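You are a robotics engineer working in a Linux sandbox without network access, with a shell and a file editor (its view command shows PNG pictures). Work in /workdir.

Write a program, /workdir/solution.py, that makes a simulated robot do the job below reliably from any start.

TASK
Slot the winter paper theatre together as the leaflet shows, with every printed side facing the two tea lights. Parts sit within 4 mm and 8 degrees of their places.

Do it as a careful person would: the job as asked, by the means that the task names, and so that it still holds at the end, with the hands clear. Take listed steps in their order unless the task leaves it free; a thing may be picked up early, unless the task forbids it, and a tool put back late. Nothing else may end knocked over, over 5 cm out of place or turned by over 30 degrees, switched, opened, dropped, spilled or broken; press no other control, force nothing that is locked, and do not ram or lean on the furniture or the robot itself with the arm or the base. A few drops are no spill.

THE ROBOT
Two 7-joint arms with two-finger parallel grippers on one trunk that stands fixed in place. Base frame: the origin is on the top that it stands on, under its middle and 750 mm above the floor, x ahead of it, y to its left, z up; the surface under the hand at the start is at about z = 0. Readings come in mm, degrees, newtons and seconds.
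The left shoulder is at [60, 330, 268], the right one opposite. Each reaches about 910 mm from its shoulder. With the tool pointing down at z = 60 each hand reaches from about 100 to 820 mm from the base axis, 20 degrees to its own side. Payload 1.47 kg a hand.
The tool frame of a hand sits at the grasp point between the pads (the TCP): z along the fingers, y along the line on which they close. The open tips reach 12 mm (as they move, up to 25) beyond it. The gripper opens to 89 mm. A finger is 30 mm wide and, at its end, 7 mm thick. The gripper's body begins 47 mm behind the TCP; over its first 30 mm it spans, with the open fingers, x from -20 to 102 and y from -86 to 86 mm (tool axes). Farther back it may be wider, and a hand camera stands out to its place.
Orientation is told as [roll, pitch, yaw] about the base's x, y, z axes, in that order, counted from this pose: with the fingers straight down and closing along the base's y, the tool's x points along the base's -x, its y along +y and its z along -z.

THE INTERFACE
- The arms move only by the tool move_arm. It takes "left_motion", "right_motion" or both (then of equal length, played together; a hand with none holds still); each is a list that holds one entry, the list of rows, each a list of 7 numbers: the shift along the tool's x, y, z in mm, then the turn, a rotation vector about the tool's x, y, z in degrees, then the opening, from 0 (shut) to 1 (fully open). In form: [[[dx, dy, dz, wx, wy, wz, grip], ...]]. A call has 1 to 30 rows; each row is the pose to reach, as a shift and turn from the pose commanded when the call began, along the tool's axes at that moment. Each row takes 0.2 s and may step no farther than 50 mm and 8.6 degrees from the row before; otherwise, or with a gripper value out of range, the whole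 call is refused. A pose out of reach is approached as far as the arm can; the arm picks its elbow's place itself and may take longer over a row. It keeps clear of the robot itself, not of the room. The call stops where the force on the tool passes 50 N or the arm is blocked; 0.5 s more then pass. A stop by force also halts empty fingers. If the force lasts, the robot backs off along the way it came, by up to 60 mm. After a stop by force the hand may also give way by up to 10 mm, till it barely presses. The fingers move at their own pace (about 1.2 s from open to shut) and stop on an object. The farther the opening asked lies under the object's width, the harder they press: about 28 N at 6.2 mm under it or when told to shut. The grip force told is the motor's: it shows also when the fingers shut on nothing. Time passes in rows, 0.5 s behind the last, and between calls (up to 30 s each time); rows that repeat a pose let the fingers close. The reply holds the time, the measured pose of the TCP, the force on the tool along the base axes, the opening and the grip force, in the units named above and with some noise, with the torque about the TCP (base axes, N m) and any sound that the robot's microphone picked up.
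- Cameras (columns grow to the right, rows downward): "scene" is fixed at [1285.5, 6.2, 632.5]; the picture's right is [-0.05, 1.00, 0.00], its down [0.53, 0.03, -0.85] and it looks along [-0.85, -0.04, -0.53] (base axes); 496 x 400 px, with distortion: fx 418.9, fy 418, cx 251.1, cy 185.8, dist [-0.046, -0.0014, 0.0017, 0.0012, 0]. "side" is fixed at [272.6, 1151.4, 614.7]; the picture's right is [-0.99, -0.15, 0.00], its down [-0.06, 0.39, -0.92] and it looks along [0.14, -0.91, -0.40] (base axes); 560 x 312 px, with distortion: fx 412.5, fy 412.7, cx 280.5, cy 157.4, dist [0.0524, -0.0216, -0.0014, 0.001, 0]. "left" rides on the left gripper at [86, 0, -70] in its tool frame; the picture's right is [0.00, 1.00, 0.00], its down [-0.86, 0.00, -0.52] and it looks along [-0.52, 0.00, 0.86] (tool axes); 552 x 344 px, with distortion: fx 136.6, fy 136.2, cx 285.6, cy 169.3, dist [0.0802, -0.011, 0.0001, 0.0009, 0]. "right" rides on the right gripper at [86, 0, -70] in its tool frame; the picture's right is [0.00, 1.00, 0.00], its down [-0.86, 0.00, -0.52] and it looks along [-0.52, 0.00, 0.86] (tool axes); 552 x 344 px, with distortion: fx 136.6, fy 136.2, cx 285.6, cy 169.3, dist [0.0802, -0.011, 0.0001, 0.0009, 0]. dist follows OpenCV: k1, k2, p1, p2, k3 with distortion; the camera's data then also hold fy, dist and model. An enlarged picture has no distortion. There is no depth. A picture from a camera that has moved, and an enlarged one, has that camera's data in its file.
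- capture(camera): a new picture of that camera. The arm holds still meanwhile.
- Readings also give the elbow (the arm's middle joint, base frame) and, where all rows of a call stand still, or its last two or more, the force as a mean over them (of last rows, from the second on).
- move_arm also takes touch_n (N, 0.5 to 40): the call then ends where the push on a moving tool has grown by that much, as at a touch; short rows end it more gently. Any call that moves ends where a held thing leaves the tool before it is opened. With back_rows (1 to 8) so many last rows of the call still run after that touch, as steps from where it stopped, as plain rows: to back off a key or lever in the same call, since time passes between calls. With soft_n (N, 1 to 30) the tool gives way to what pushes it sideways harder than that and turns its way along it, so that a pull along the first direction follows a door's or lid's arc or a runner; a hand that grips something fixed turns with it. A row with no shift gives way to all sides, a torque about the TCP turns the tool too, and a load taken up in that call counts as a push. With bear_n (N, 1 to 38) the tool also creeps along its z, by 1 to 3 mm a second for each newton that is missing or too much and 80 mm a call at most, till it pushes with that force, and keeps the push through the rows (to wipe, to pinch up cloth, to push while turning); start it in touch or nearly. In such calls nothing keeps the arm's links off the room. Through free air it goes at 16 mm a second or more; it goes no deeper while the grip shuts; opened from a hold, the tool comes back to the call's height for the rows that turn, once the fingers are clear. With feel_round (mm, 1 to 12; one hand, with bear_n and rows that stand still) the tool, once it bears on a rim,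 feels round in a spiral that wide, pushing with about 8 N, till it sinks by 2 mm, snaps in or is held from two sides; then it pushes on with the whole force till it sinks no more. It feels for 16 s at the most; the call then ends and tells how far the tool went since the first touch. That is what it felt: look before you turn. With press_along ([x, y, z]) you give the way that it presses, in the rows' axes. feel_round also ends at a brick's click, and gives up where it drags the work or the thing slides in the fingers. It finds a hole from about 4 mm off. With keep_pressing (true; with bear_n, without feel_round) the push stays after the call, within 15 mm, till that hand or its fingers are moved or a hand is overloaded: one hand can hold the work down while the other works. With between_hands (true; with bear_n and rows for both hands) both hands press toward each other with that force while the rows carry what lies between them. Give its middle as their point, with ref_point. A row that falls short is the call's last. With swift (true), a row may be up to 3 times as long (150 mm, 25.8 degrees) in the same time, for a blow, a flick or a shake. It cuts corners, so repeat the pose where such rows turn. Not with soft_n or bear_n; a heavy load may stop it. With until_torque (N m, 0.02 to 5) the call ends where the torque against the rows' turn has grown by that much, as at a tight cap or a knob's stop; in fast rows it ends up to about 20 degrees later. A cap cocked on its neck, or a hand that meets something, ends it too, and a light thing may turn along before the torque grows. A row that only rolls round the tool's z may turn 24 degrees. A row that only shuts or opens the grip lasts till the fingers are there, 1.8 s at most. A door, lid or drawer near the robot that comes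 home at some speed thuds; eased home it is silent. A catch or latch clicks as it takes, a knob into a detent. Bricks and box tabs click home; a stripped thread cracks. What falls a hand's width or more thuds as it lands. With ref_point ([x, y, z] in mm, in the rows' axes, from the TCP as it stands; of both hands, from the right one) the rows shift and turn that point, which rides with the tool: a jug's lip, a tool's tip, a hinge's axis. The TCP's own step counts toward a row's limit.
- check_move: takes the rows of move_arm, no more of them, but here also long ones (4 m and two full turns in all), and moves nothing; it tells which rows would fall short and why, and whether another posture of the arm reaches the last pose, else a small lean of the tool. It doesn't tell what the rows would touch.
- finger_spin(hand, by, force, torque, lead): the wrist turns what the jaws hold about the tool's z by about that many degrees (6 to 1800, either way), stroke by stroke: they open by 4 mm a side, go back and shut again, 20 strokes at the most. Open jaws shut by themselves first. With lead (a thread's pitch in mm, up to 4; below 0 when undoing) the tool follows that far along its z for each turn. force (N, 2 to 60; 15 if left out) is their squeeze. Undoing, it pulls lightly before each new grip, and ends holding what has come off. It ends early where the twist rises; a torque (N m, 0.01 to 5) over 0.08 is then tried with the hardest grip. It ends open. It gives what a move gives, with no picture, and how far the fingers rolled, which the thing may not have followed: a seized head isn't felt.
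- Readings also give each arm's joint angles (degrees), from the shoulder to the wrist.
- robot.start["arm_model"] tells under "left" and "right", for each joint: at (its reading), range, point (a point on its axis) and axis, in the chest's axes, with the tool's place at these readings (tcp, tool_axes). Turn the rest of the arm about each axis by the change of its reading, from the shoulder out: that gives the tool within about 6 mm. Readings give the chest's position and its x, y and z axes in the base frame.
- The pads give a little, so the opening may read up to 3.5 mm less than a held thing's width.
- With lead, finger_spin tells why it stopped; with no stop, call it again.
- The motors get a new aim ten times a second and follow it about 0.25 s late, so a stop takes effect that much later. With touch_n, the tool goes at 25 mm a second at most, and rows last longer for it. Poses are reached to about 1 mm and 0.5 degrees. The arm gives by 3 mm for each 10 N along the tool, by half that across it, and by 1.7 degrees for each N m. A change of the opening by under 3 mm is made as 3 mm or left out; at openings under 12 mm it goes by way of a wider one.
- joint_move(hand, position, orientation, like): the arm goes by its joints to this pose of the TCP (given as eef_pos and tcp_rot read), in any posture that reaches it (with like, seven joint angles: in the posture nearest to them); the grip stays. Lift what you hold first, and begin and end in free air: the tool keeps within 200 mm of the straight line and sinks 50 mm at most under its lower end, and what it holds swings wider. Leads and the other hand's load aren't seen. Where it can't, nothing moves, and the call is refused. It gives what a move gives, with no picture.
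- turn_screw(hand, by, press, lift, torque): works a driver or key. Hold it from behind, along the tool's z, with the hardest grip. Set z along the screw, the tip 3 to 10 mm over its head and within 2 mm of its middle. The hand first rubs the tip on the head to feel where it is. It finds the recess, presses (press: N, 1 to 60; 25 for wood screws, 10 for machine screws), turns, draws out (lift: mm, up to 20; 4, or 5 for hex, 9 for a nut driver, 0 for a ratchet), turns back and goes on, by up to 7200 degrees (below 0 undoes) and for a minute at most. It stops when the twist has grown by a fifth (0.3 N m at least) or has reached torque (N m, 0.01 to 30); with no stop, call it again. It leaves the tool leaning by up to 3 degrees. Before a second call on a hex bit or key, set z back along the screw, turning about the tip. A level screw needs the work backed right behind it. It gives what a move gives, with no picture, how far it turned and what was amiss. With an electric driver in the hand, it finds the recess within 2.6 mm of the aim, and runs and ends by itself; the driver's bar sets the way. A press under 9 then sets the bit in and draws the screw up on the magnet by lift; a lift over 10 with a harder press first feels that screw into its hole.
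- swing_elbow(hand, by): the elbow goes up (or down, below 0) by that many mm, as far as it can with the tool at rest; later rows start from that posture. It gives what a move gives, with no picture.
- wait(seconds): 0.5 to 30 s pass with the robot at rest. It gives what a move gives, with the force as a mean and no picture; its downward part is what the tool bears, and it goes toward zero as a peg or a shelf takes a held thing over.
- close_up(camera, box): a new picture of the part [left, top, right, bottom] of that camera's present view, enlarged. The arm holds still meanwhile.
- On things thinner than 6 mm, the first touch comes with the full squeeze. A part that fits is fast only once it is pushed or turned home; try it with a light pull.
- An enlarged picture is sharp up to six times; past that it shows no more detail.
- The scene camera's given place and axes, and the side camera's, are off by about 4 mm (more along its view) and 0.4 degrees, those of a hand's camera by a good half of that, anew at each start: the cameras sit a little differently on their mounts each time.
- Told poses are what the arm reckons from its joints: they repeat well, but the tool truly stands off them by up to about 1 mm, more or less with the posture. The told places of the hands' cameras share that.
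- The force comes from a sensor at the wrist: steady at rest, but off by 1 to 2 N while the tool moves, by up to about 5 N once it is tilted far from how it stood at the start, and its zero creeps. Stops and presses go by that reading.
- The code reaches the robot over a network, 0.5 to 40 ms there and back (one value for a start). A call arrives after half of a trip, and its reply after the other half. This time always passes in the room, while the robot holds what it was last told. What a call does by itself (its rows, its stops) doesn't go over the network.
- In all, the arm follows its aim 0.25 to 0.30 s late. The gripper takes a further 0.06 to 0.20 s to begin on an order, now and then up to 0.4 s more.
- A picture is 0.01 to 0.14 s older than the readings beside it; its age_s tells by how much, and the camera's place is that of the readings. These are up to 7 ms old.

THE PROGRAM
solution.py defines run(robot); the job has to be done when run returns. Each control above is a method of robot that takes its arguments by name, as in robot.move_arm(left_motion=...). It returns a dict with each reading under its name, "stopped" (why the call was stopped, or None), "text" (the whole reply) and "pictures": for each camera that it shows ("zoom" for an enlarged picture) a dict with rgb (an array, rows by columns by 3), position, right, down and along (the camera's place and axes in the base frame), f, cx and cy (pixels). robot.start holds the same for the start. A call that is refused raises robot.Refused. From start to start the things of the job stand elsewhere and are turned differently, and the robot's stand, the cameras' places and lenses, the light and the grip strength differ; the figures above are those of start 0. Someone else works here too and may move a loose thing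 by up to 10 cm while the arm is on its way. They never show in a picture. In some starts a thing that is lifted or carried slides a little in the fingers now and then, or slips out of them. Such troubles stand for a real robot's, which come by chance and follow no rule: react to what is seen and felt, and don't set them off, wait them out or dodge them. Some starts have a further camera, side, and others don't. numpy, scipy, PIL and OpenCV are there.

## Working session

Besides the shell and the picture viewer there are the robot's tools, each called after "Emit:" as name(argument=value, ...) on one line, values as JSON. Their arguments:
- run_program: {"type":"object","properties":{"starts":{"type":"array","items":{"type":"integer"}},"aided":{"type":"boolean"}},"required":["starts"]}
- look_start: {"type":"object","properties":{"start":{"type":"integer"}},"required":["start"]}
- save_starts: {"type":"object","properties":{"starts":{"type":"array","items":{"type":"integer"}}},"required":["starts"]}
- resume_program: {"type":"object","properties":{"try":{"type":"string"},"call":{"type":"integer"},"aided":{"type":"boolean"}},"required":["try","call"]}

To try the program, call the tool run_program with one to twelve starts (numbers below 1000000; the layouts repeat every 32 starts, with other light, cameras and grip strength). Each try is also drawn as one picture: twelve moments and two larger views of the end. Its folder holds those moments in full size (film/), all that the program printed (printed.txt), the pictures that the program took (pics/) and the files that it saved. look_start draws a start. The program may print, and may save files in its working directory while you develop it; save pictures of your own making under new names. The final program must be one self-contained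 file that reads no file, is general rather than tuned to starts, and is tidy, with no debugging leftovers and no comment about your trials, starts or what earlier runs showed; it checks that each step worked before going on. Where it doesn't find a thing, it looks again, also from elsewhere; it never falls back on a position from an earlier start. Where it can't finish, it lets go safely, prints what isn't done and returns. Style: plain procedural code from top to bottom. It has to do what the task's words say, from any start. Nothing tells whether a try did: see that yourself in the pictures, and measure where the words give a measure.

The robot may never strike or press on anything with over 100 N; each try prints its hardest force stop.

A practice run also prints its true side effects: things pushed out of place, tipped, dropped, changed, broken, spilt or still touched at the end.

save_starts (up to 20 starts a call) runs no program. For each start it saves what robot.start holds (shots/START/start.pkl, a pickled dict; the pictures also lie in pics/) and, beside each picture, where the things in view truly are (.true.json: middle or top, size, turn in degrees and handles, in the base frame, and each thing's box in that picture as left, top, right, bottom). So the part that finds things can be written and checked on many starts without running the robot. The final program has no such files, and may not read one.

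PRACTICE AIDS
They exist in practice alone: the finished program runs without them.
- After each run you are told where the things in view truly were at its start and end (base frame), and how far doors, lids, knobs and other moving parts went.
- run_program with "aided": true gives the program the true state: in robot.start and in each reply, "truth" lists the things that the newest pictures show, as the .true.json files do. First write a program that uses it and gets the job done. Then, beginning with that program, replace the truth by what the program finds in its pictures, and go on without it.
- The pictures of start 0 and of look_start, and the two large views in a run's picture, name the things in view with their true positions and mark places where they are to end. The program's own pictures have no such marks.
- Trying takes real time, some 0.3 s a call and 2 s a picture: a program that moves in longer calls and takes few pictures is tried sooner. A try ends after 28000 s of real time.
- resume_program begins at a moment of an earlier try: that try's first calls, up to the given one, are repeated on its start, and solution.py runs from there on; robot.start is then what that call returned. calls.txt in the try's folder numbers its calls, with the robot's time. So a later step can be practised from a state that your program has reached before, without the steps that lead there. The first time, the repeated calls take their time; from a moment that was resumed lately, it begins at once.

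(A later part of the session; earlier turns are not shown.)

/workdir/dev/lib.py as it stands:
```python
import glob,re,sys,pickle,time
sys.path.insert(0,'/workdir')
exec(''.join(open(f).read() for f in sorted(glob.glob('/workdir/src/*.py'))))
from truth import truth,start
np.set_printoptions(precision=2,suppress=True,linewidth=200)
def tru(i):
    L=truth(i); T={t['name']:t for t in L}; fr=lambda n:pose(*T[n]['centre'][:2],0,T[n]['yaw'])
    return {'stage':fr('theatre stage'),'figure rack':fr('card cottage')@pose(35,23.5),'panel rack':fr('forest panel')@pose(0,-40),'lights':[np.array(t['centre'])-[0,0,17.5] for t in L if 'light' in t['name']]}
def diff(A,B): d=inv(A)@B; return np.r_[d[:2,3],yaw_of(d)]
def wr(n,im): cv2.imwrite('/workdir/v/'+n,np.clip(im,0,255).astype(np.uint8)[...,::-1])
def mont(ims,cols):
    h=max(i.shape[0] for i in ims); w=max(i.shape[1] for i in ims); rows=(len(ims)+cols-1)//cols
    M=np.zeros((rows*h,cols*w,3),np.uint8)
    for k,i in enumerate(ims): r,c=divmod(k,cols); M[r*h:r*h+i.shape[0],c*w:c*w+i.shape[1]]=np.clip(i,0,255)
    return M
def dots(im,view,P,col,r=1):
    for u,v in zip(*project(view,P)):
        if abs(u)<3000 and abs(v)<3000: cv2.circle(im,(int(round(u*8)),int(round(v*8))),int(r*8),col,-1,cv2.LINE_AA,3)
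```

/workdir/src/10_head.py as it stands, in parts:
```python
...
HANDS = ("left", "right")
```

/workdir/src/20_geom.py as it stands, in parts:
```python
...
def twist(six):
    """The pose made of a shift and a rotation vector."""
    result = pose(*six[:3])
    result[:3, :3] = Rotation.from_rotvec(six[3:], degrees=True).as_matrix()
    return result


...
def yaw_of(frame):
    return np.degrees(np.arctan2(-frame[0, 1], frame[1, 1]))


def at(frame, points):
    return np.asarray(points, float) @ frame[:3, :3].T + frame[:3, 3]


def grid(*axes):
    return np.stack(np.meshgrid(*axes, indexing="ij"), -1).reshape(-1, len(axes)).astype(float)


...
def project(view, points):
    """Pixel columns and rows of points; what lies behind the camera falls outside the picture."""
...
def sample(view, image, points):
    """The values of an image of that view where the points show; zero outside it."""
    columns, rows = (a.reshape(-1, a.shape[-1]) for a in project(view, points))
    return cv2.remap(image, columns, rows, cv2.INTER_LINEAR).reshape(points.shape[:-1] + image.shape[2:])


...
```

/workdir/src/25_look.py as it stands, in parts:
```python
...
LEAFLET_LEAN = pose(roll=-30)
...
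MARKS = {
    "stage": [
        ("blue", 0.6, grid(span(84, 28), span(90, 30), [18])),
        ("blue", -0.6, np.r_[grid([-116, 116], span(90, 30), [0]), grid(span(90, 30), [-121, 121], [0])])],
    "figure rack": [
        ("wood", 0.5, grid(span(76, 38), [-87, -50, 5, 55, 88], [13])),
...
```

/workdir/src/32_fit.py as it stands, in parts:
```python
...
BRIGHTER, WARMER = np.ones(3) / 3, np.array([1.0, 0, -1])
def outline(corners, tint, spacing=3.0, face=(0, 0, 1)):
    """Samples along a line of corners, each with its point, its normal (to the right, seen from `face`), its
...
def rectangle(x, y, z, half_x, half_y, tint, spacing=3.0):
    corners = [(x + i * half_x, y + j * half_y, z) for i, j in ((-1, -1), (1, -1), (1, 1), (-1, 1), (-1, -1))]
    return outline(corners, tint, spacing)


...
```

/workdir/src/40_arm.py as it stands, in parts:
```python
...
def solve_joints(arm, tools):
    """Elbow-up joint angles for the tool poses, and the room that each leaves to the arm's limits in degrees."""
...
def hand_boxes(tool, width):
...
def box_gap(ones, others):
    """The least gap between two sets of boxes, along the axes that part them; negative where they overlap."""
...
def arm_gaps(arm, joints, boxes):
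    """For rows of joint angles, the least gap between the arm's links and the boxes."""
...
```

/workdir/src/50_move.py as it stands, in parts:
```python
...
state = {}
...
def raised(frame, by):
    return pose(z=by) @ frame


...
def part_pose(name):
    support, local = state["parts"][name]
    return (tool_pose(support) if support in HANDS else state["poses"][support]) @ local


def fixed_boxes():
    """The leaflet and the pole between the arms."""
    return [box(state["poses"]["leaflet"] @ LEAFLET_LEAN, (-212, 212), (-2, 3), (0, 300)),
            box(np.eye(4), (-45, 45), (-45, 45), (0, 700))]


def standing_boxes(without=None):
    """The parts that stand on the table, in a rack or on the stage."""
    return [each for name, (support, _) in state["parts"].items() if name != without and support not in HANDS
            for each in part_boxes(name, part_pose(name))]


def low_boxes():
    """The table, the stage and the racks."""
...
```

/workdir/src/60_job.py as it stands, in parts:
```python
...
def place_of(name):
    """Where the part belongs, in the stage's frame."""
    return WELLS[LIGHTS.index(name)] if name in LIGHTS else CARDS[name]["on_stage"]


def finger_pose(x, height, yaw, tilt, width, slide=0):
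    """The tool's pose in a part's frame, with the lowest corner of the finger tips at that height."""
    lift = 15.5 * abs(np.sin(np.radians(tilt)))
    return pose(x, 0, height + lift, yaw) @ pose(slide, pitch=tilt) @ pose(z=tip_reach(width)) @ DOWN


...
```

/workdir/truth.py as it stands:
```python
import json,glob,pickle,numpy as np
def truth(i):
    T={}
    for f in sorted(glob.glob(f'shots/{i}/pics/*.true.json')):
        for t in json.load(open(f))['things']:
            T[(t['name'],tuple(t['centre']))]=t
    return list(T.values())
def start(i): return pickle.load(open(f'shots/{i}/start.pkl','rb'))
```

```bash
cd /workdir && cat > dev/s2.py <<'E'
exec(open('dev/lib.py').read())
def load(run,n):
    state.update(pickle.load(open(f'runs/{run}/state_{n}.pkl','rb')))
for run in ('013_start3','013_start8','013_start11'):
  load(run,'sleigh'); name='sleigh'
  place=state['poses']['stage']@place_of(name); src=part_pose(name)
  for hand in HANDS:
   for tilt in (-20,-28,-36):
    g=finger_pose(0,18,90,tilt,41,4); out=[]
    for F,rise in ((src,60),(place,177)):
        tools=[raised(F@g,h) for h in (0,rise/2,rise)]; J,room=solve_joints(state['arms'][hand],tools)
        out.append((room.round(),arm_gaps(state['arms'][hand],J,fixed_boxes()).round(),[round(box_gap(hand_boxes(t,50),fixed_boxes())) for t in tools],[round(box_gap(hand_boxes(t,50)[:4],standing_boxes(name)+low_boxes())) for t in tools],J[0].round()))
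    print(run,hand,tilt,'\n   ',out[0],'\n   ',out[1])
print(state['arms']['left']['range'])
E
python dev/s2.py
```

```text
013_start3 left -20 
    (array([60., 62., 61.]), array([63., 66., 68.]), [207, 222, 237], [58, 84, 88], array([ 9., 38.,  0., 91.,  6., 70., 14.])) 
    (array([ 7., 19., 33.]), array([73., 82., 82.]), [13, 57, 101], [10, 31, 108], array([  41.,   14.,    0.,  137.,  -43.,   17., -105.]))
013_start3 left -28 
    (array([50., 49., 48.]), array([55., 58., 60.]), [210, 224, 239], [43, 73, 89], array([ 8., 46.,  0., 78.,  8., 83., 14.])) 
    (array([ 6., 14., 27.]), array([50., 82., 82.]), [1, 46, 90], [21, 40, 111], array([ 41.,  14.,   0., 138., -71.,  16., -78.]))
013_start3 left -36 
    (array([35., 34., 32.]), array([44., 47., 49.]), [213, 227, 242], [27, 57, 87], array([ 7., 56.,  0., 63.,  9., 97., 14.])) 
    (array([11., 14., 23.]), array([13., 60., 82.]), [-12, 32, 77], [32, 48, 113], array([ 44.,  13.,   0., 138., -93.,  21., -55.]))
013_start3 right -20 
    (array([-177., -191., -212.]), array([-30., -30., -29.]), [207, 222, 237], [58, 84, 88], array([ 42.,  79.,   0.,  21.,  13., 122.,  41.])) 
    (array([15., 26., 39.]), array([77., 99., 99.]), [13, 57, 101], [10, 31, 108], array([ 46.,  17.,   0., 131., -40.,  25., -92.]))
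013_start3 right -28 
    (array([-229., -242., -257.]), array([-27., -26., -26.]), [210, 224, 239], [43, 73, 89], array([ 40.,  79.,   0.,  21.,  21., 133.,  44.])) 
    (array([16., 25., 36.]), array([50., 91., 99.]), [1, 46, 90], [21, 40, 111], array([ 48.,  17.,   0., 132., -59.,  26., -73.]))
013_start3 right -36 
    (array([-260., -224., -181.]), array([-26.,  30.,  -2.]), [213, 227, 242], [27, 57, 87], array([ 36.,  82.,   0.,  13.,  27., 142.,  48.])) 
    (array([21., 26., 35.]), array([13., 60., 99.]), [-12, 32, 77], [32, 48, 113], array([ 51.,  17.,   0., 132., -75.,  31., -57.]))
013_start8 left -20 
    (array([38., 37., 35.]), array([184., 184., 184.]), [203, 218, 233], [32, 30, 31], array([28., 53.,  0., 66.,  9., 79., 24.])) 
    (array([ -3.,  -9., -24.]), array([-15.,  -5.,  -7.]), [69, 114, 158], [10, 31, 108], array([ 60.,  78.,   0.,  23., -19.,  85., -70.]))
013_start8 left -28 
    (array([17., 14., 10.]), array([167., 170., 171.]), [206, 221, 236], [37, 36, 38], array([26., 65.,  0., 45., 12., 96., 24.])) 
    (array([-12., -26., -53.]), array([-11., -29.,  70.]), [59, 103, 148], [21, 40, 111], array([ 62.,  74.,   0.,  31., -26.,  84., -66.]))
013_start8 left -36 
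    (array([-55., -70., -91.]), array([165., 151., 155.]), [209, 224, 239], [27, 42, 44], array([ 25.,  70.,   0.,  33.,  14., 105.,  24.])) 
    (array([-25., -41., -51.]), array([10., 49., 62.]), [50, 95, 139], [32, 48, 113], array([ 64.,  68.,   0.,  29., -33.,  82., -60.]))
013_start8 right -20 
    (array([28., 27., 24.]), array([ 7., 11., 13.]), [203, 218, 233], [32, 30, 31], array([30., 58.,  0., 56., 10., 83., 28.])) 
    (array([ 5., 18., 34.]), array([55., 55., 55.]), [69, 114, 158], [10, 31, 108], array([ 13.,   7.,   0., 147.,  50.,  15.,  99.]))
013_start8 right -28 
    (array([-4., -5., -8.]), array([-35., -29., -16.]), [206, 221, 236], [37, 36, 38], array([ 29.,  77.,   0.,  23.,  14., 104.,  29.])) 
    (array([ 6., 14., 28.]), array([55., 55., 55.]), [59, 103, 148], [21, 40, 111], array([ 13.,   7.,   0., 146.,  78.,  16.,  71.]))
013_start8 right -36 
    (array([-28., -31., -37.]), array([-67., -62., -54.]), [209, 224, 239], [27, 42, 44], array([ 27.,  91.,   0.,  13.,  18., 121.,  32.])) 
    (array([12., 14., 25.]), array([55., 55., 55.]), [50, 95, 139], [32, 48, 113], array([  9.,   6.,   0., 147.,  98.,  22.,  49.]))
013_start11 left -20 
    (array([53., 52., 51.]), array([143., 147., 150.]), [193, 208, 223], [29, 28, 33], array([20., 44.,  0., 81.,  7., 74., 16.])) 
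    (array([33., 27.,  4.]), array([61., 81., 60.]), [104, 149, 193], [10, 31, 108], array([ 53.,  56.,   0.,  61., -14.,  78., -39.]))
013_start11 left -28 
    (array([38., 37., 35.]), array([129., 133., 136.]), [195, 210, 225], [30, 29, 33], array([18., 53.,  0., 66.,  8., 88., 16.])) 
    (array([ 14.,  -5., -18.]), array([ 8., -4., -7.]), [102, 146, 191], [21, 40, 111], array([ 55.,  67.,   0.,  42., -18.,  93., -39.]))
013_start11 left -36 
    (array([16., 14., 10.]), array([110., 112., 113.]), [198, 213, 228], [27, 30, 33], array([ 17.,  66.,   0.,  44.,  10., 105.,  16.])) 
    (array([-30., -29., -47.]), array([-19.,  37.,  88.]), [99, 144, 188], [25, 48, 113], array([ 57.,  72.,   0.,  32., -22., 101., -39.]))
013_start11 right -20 
    (array([-118., -128., -131.]), array([-21., -44., -35.]), [193, 208, 223], [29, 28, 33], array([37., 70.,  0., 34., 12., 89., 36.])) 
    (array([17., 29., 43.]), array([34., 35., 35.]), [104, 149, 193], [10, 31, 108], array([ 21.,  13.,   0., 136.,  41.,  27.,  82.]))
013_start11 right -28 
    (array([ -70.,  -85., -108.]), array([-61., -53., -44.]), [195, 210, 225], [30, 29, 33], array([ 34.,  87.,   0.,  16.,  17., 117.,  40.])) 
    (array([20., 30., 42.]), array([34., 35., 35.]), [102, 146, 191], [21, 40, 111], array([ 18.,  13.,   0., 136.,  57.,  30.,  65.]))
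013_start11 right -36 
    (array([-141., -157., -167.]), array([-52., -46., -42.]), [198, 213, 228], [27, 30, 33], array([ 32.,  83.,   0.,  21.,  24., 130.,  45.])) 
    (array([26., 33., 43.]), array([33., 35., 35.]), [99, 144, 188], [25, 48, 113], array([ 15.,  14.,   0., 136.,  69.,  36.,  52.]))
[[-175.  175.]
 [-116.  118.]
 [-175.  175.]
 [  -3.  181.]
 [-175.  175.]
 [ -95.  178.]
 [-175.  175.]]
```

```bash
cd /workdir && cat > dev/s4.py <<'E'
exec(open('dev/lib.py').read())
ims=[]
for s in (0,3,8,11):
    d=pickle.load(open(glob.glob(f'runs/013_start{s}/v*_leaflet.pkl')[0],'rb')); v=d['view']; im=v['rgb'].copy(); v['rgb']=v['rgb'].astype(np.float32)
    F=d['state']['poses']['leaflet']; L=F@LEAFLET_LEAN
    E=outline([(-210,0,0),(210,0,0),(210,0,297),(-210,0,297),(-210,0,0)],BRIGHTER,8,(0,-1,0))
    dots(im,v,at(L,E[:,0]),(255,0,0)); dots(im,v,at(F,MARKS['leaflet'][0][2]),(0,255,0));dots(im,v,at(F,MARKS['leaflet'][1][2]),(0,0,255))
    P=grid(np.arange(340,-40,-.7),[0],np.arange(-260,260,.7))[:,::-1].reshape(543,-1,3)
    o=sample(v,v['rgb'],at(L,P)); o=cv2.resize(o,None,fx=.64,fy=.64,interpolation=cv2.INTER_AREA)
    k=.64/.7; cv2.rectangle(o,(int(50*k),int(43*k)),(int(470*k),int(340*k)),(255,0,0),1)
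    ims+=[im,o]; print(s,F[:2,3],yaw_of(F),v['pose'][:3,3])
wr('a.png',mont(ims,4)[::1])
E
python dev/s4.py; grep -h "^leaflet" runs/013_*/printed.txt
```

```text
0 [ 307.65 -175.13] 131.5 [ 326.9 -190.   471.6]
3 [328.77  12.91] 89.00000000000001 [336.3  48.7 469.7]
8 [ 339.63 -182.12] 91.5 [ 411.5 -205.9  469.9]
11 [ 335.3  -107.67] 86.0 [385.2 -97.4 471.5]
leaflet [ 282. -186.] 134 0.87
leaflet [ 308. -175.] 132 0.75
leaflet [ 316. -116.] 88 0.7
leaflet [ 335. -108.] 86 0.87
leaflet [324.  26.] 89 0.85
leaflet [329.  13.] 89 0.71
leaflet [ 336. -200.] 88 0.81
leaflet [ 340. -182.] 92 0.9
```

View /workdir/v/a.png

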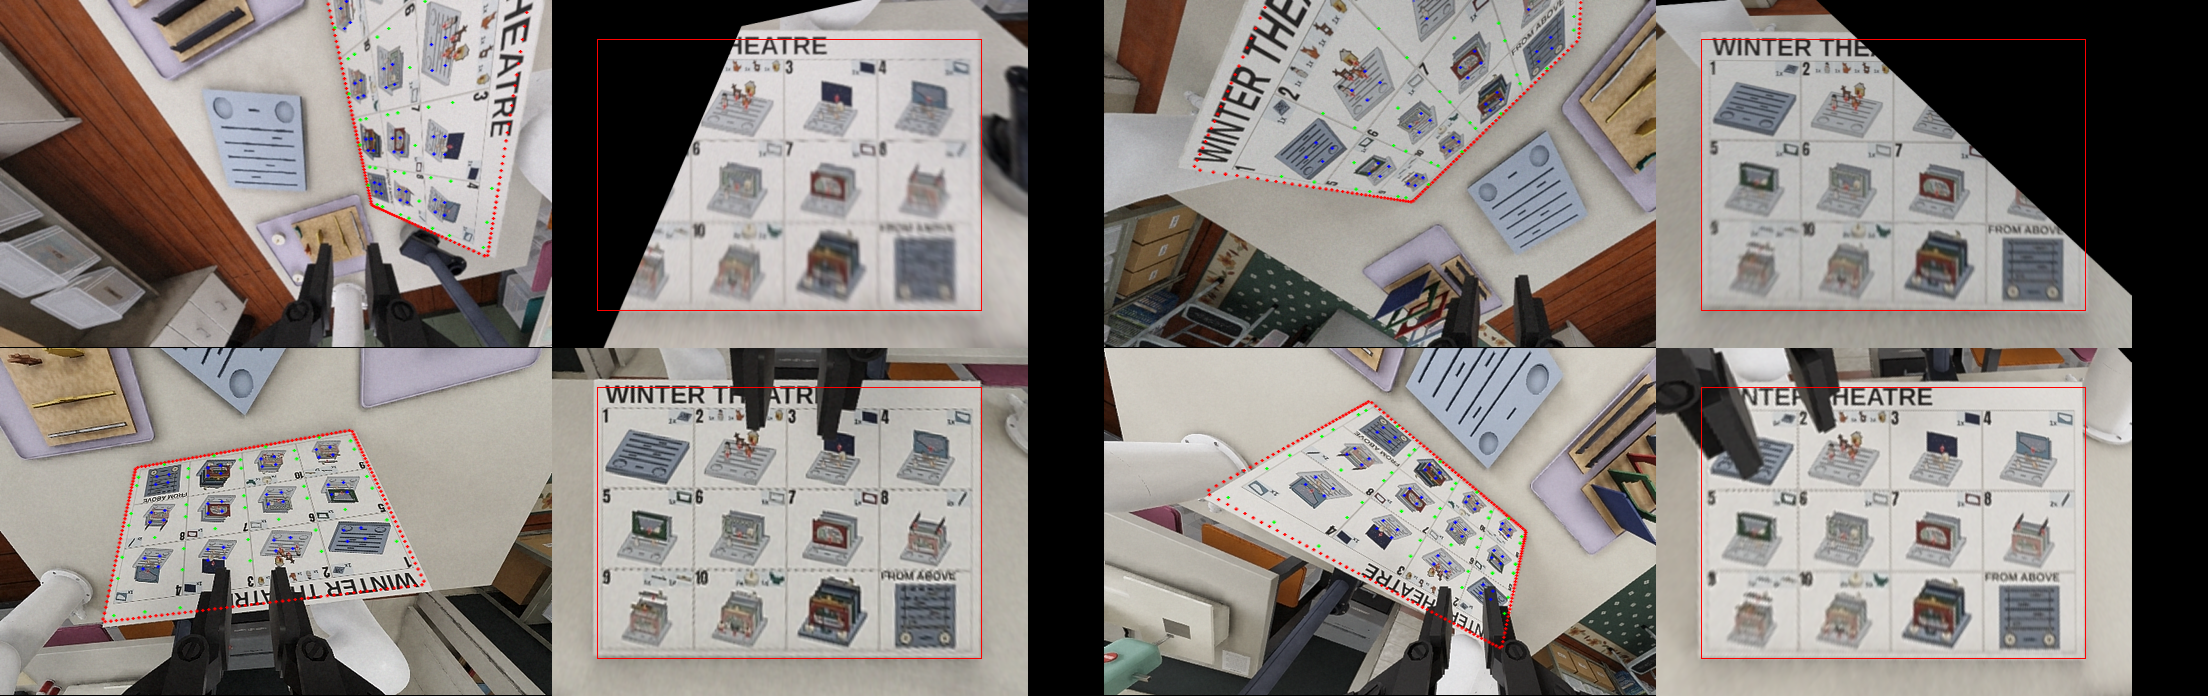

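```bash
cd /workdir && cat > dev/s4.py <<'E'
exec(open('dev/lib.py').read())
from scipy.optimize import least_squares
ims=[]
for s,C in ((8,[(352.5,83),(135.5,118.5),(103,279),(433,242)]),(11,[(423,183),(265,52.5),(100,148),(398,309)])):
    d=pickle.load(open(glob.glob(f'runs/013_start{s}/v*_leaflet.pkl')[0],'rb')); v=d['view']; im=v['rgb'].copy(); v['rgb']=v['rgb'].astype(np.float32)
    for c in C:
        p=cv2.getRectSubPix(im,(31,31),c); p=cv2.resize(p,None,fx=10,fy=10,interpolation=cv2.INTER_CUBIC); p[155,:]=p[:,155]=(255,0,0); ims.append(p)
    F=d['state']['poses']['leaflet']@LEAFLET_LEAN; K=np.array([(-210,0,0),(210,0,0),(210,0,297),(-210,0,297)])
    f=lambda x:(np.c_[project(v,at(F@twist(x),K))]-C).ravel().astype(float)
    r=least_squares(f,np.ones(6),diff_step=1e-2); G=F@twist(r.x); print(s,r.fun,G[:3,3],Rotation.from_matrix(G[:3,:3]).as_euler('xyz',degrees=True))
wr('a.png',mont(ims,4))
E
python dev/s4.py
```

```text
8 [ 2.33  0.45 -0.51  0.77 -0.39  0.36 -0.87 -1.1 ] [ 338.79 -187.07    8.38] [-30.39  -0.82  90.78]
11 [ 1.98  1.77  1.44  0.68 -1.3   0.76 -0.54 -3.06] [ 336.99 -112.63    9.24] [-31.21   0.79  86.19]
```

View /workdir/v/a.png

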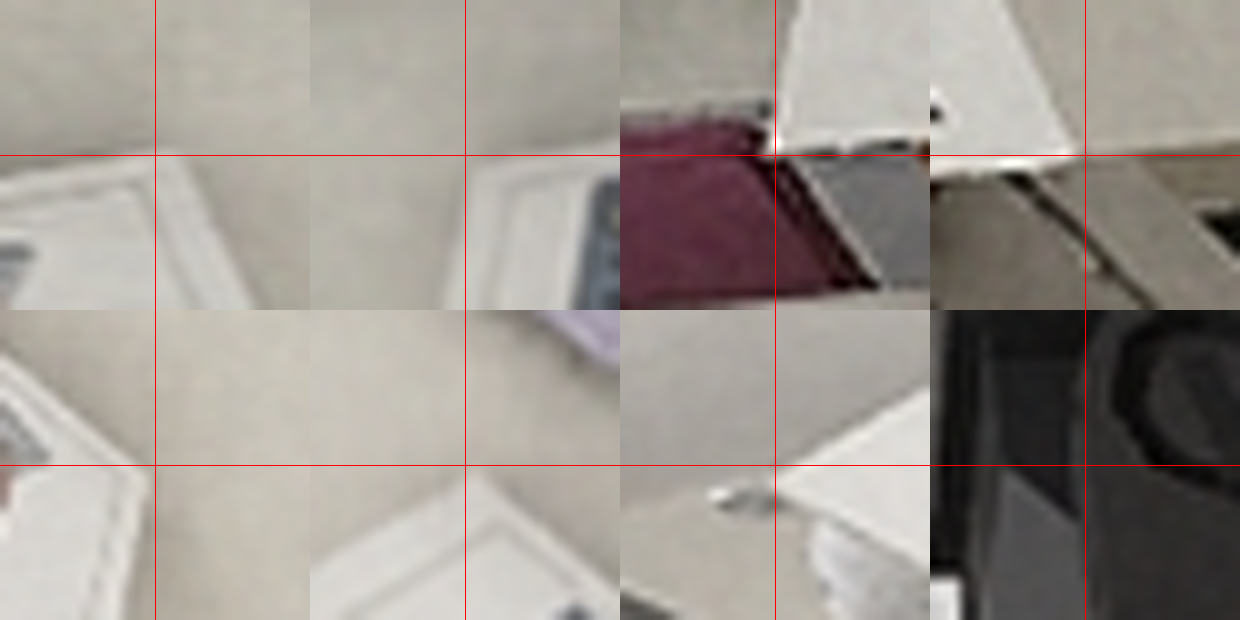

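```bash
cd /workdir; cat > dev/s5.py <<'E'
exec(open('dev/lib.py').read())
ims=[]
for s in (0,3,8,11):
  fs=sorted(glob.glob(f'runs/013_start{s}/v*.pkl'))
  for key in ('first_comb_near','moon_crest_near'):
    k=[i for i,f in enumerate(fs) if key in f]
    if not k: continue
    d=pickle.load(open(fs[k[0]-2],'rb')); v=d['view']; v['rgb']=v['rgb'].astype(np.float32); S=d['state']['poses']['stage']
    P=grid(np.arange(110,-60,-.4),np.arange(-85,85,.4),[118])[:,[1,0,2]].reshape(425,425,3)
    im=sample(v,v['rgb'],at(S,P))*1.3
    for y in (85,55,25,-5,-35): im[int((110-y)/.4),::5]=(255,255,0)
    ims.append(im); print(s,key,at(inv(S),v['pose'][:3,3]),v['f'])
wr('a.png',mont(ims,4))
E
python dev/s5.py
```

```text
0 first_comb_near [-64.87 115.6  278.53] 315.5
3 first_comb_near [-65.03 -57.03 275.79] 265.4
3 moon_crest_near [ 86.73  85.19 285.7 ] 290.0
8 first_comb_near [-65.84 115.07 276.42] 315.6
8 moon_crest_near [ 83.93  86.62 286.77] 289.9
11 first_comb_near [-63.43 -54.55 277.2 ] 265.4
11 moon_crest_near [-87.61  84.67 290.49] 290.1
```

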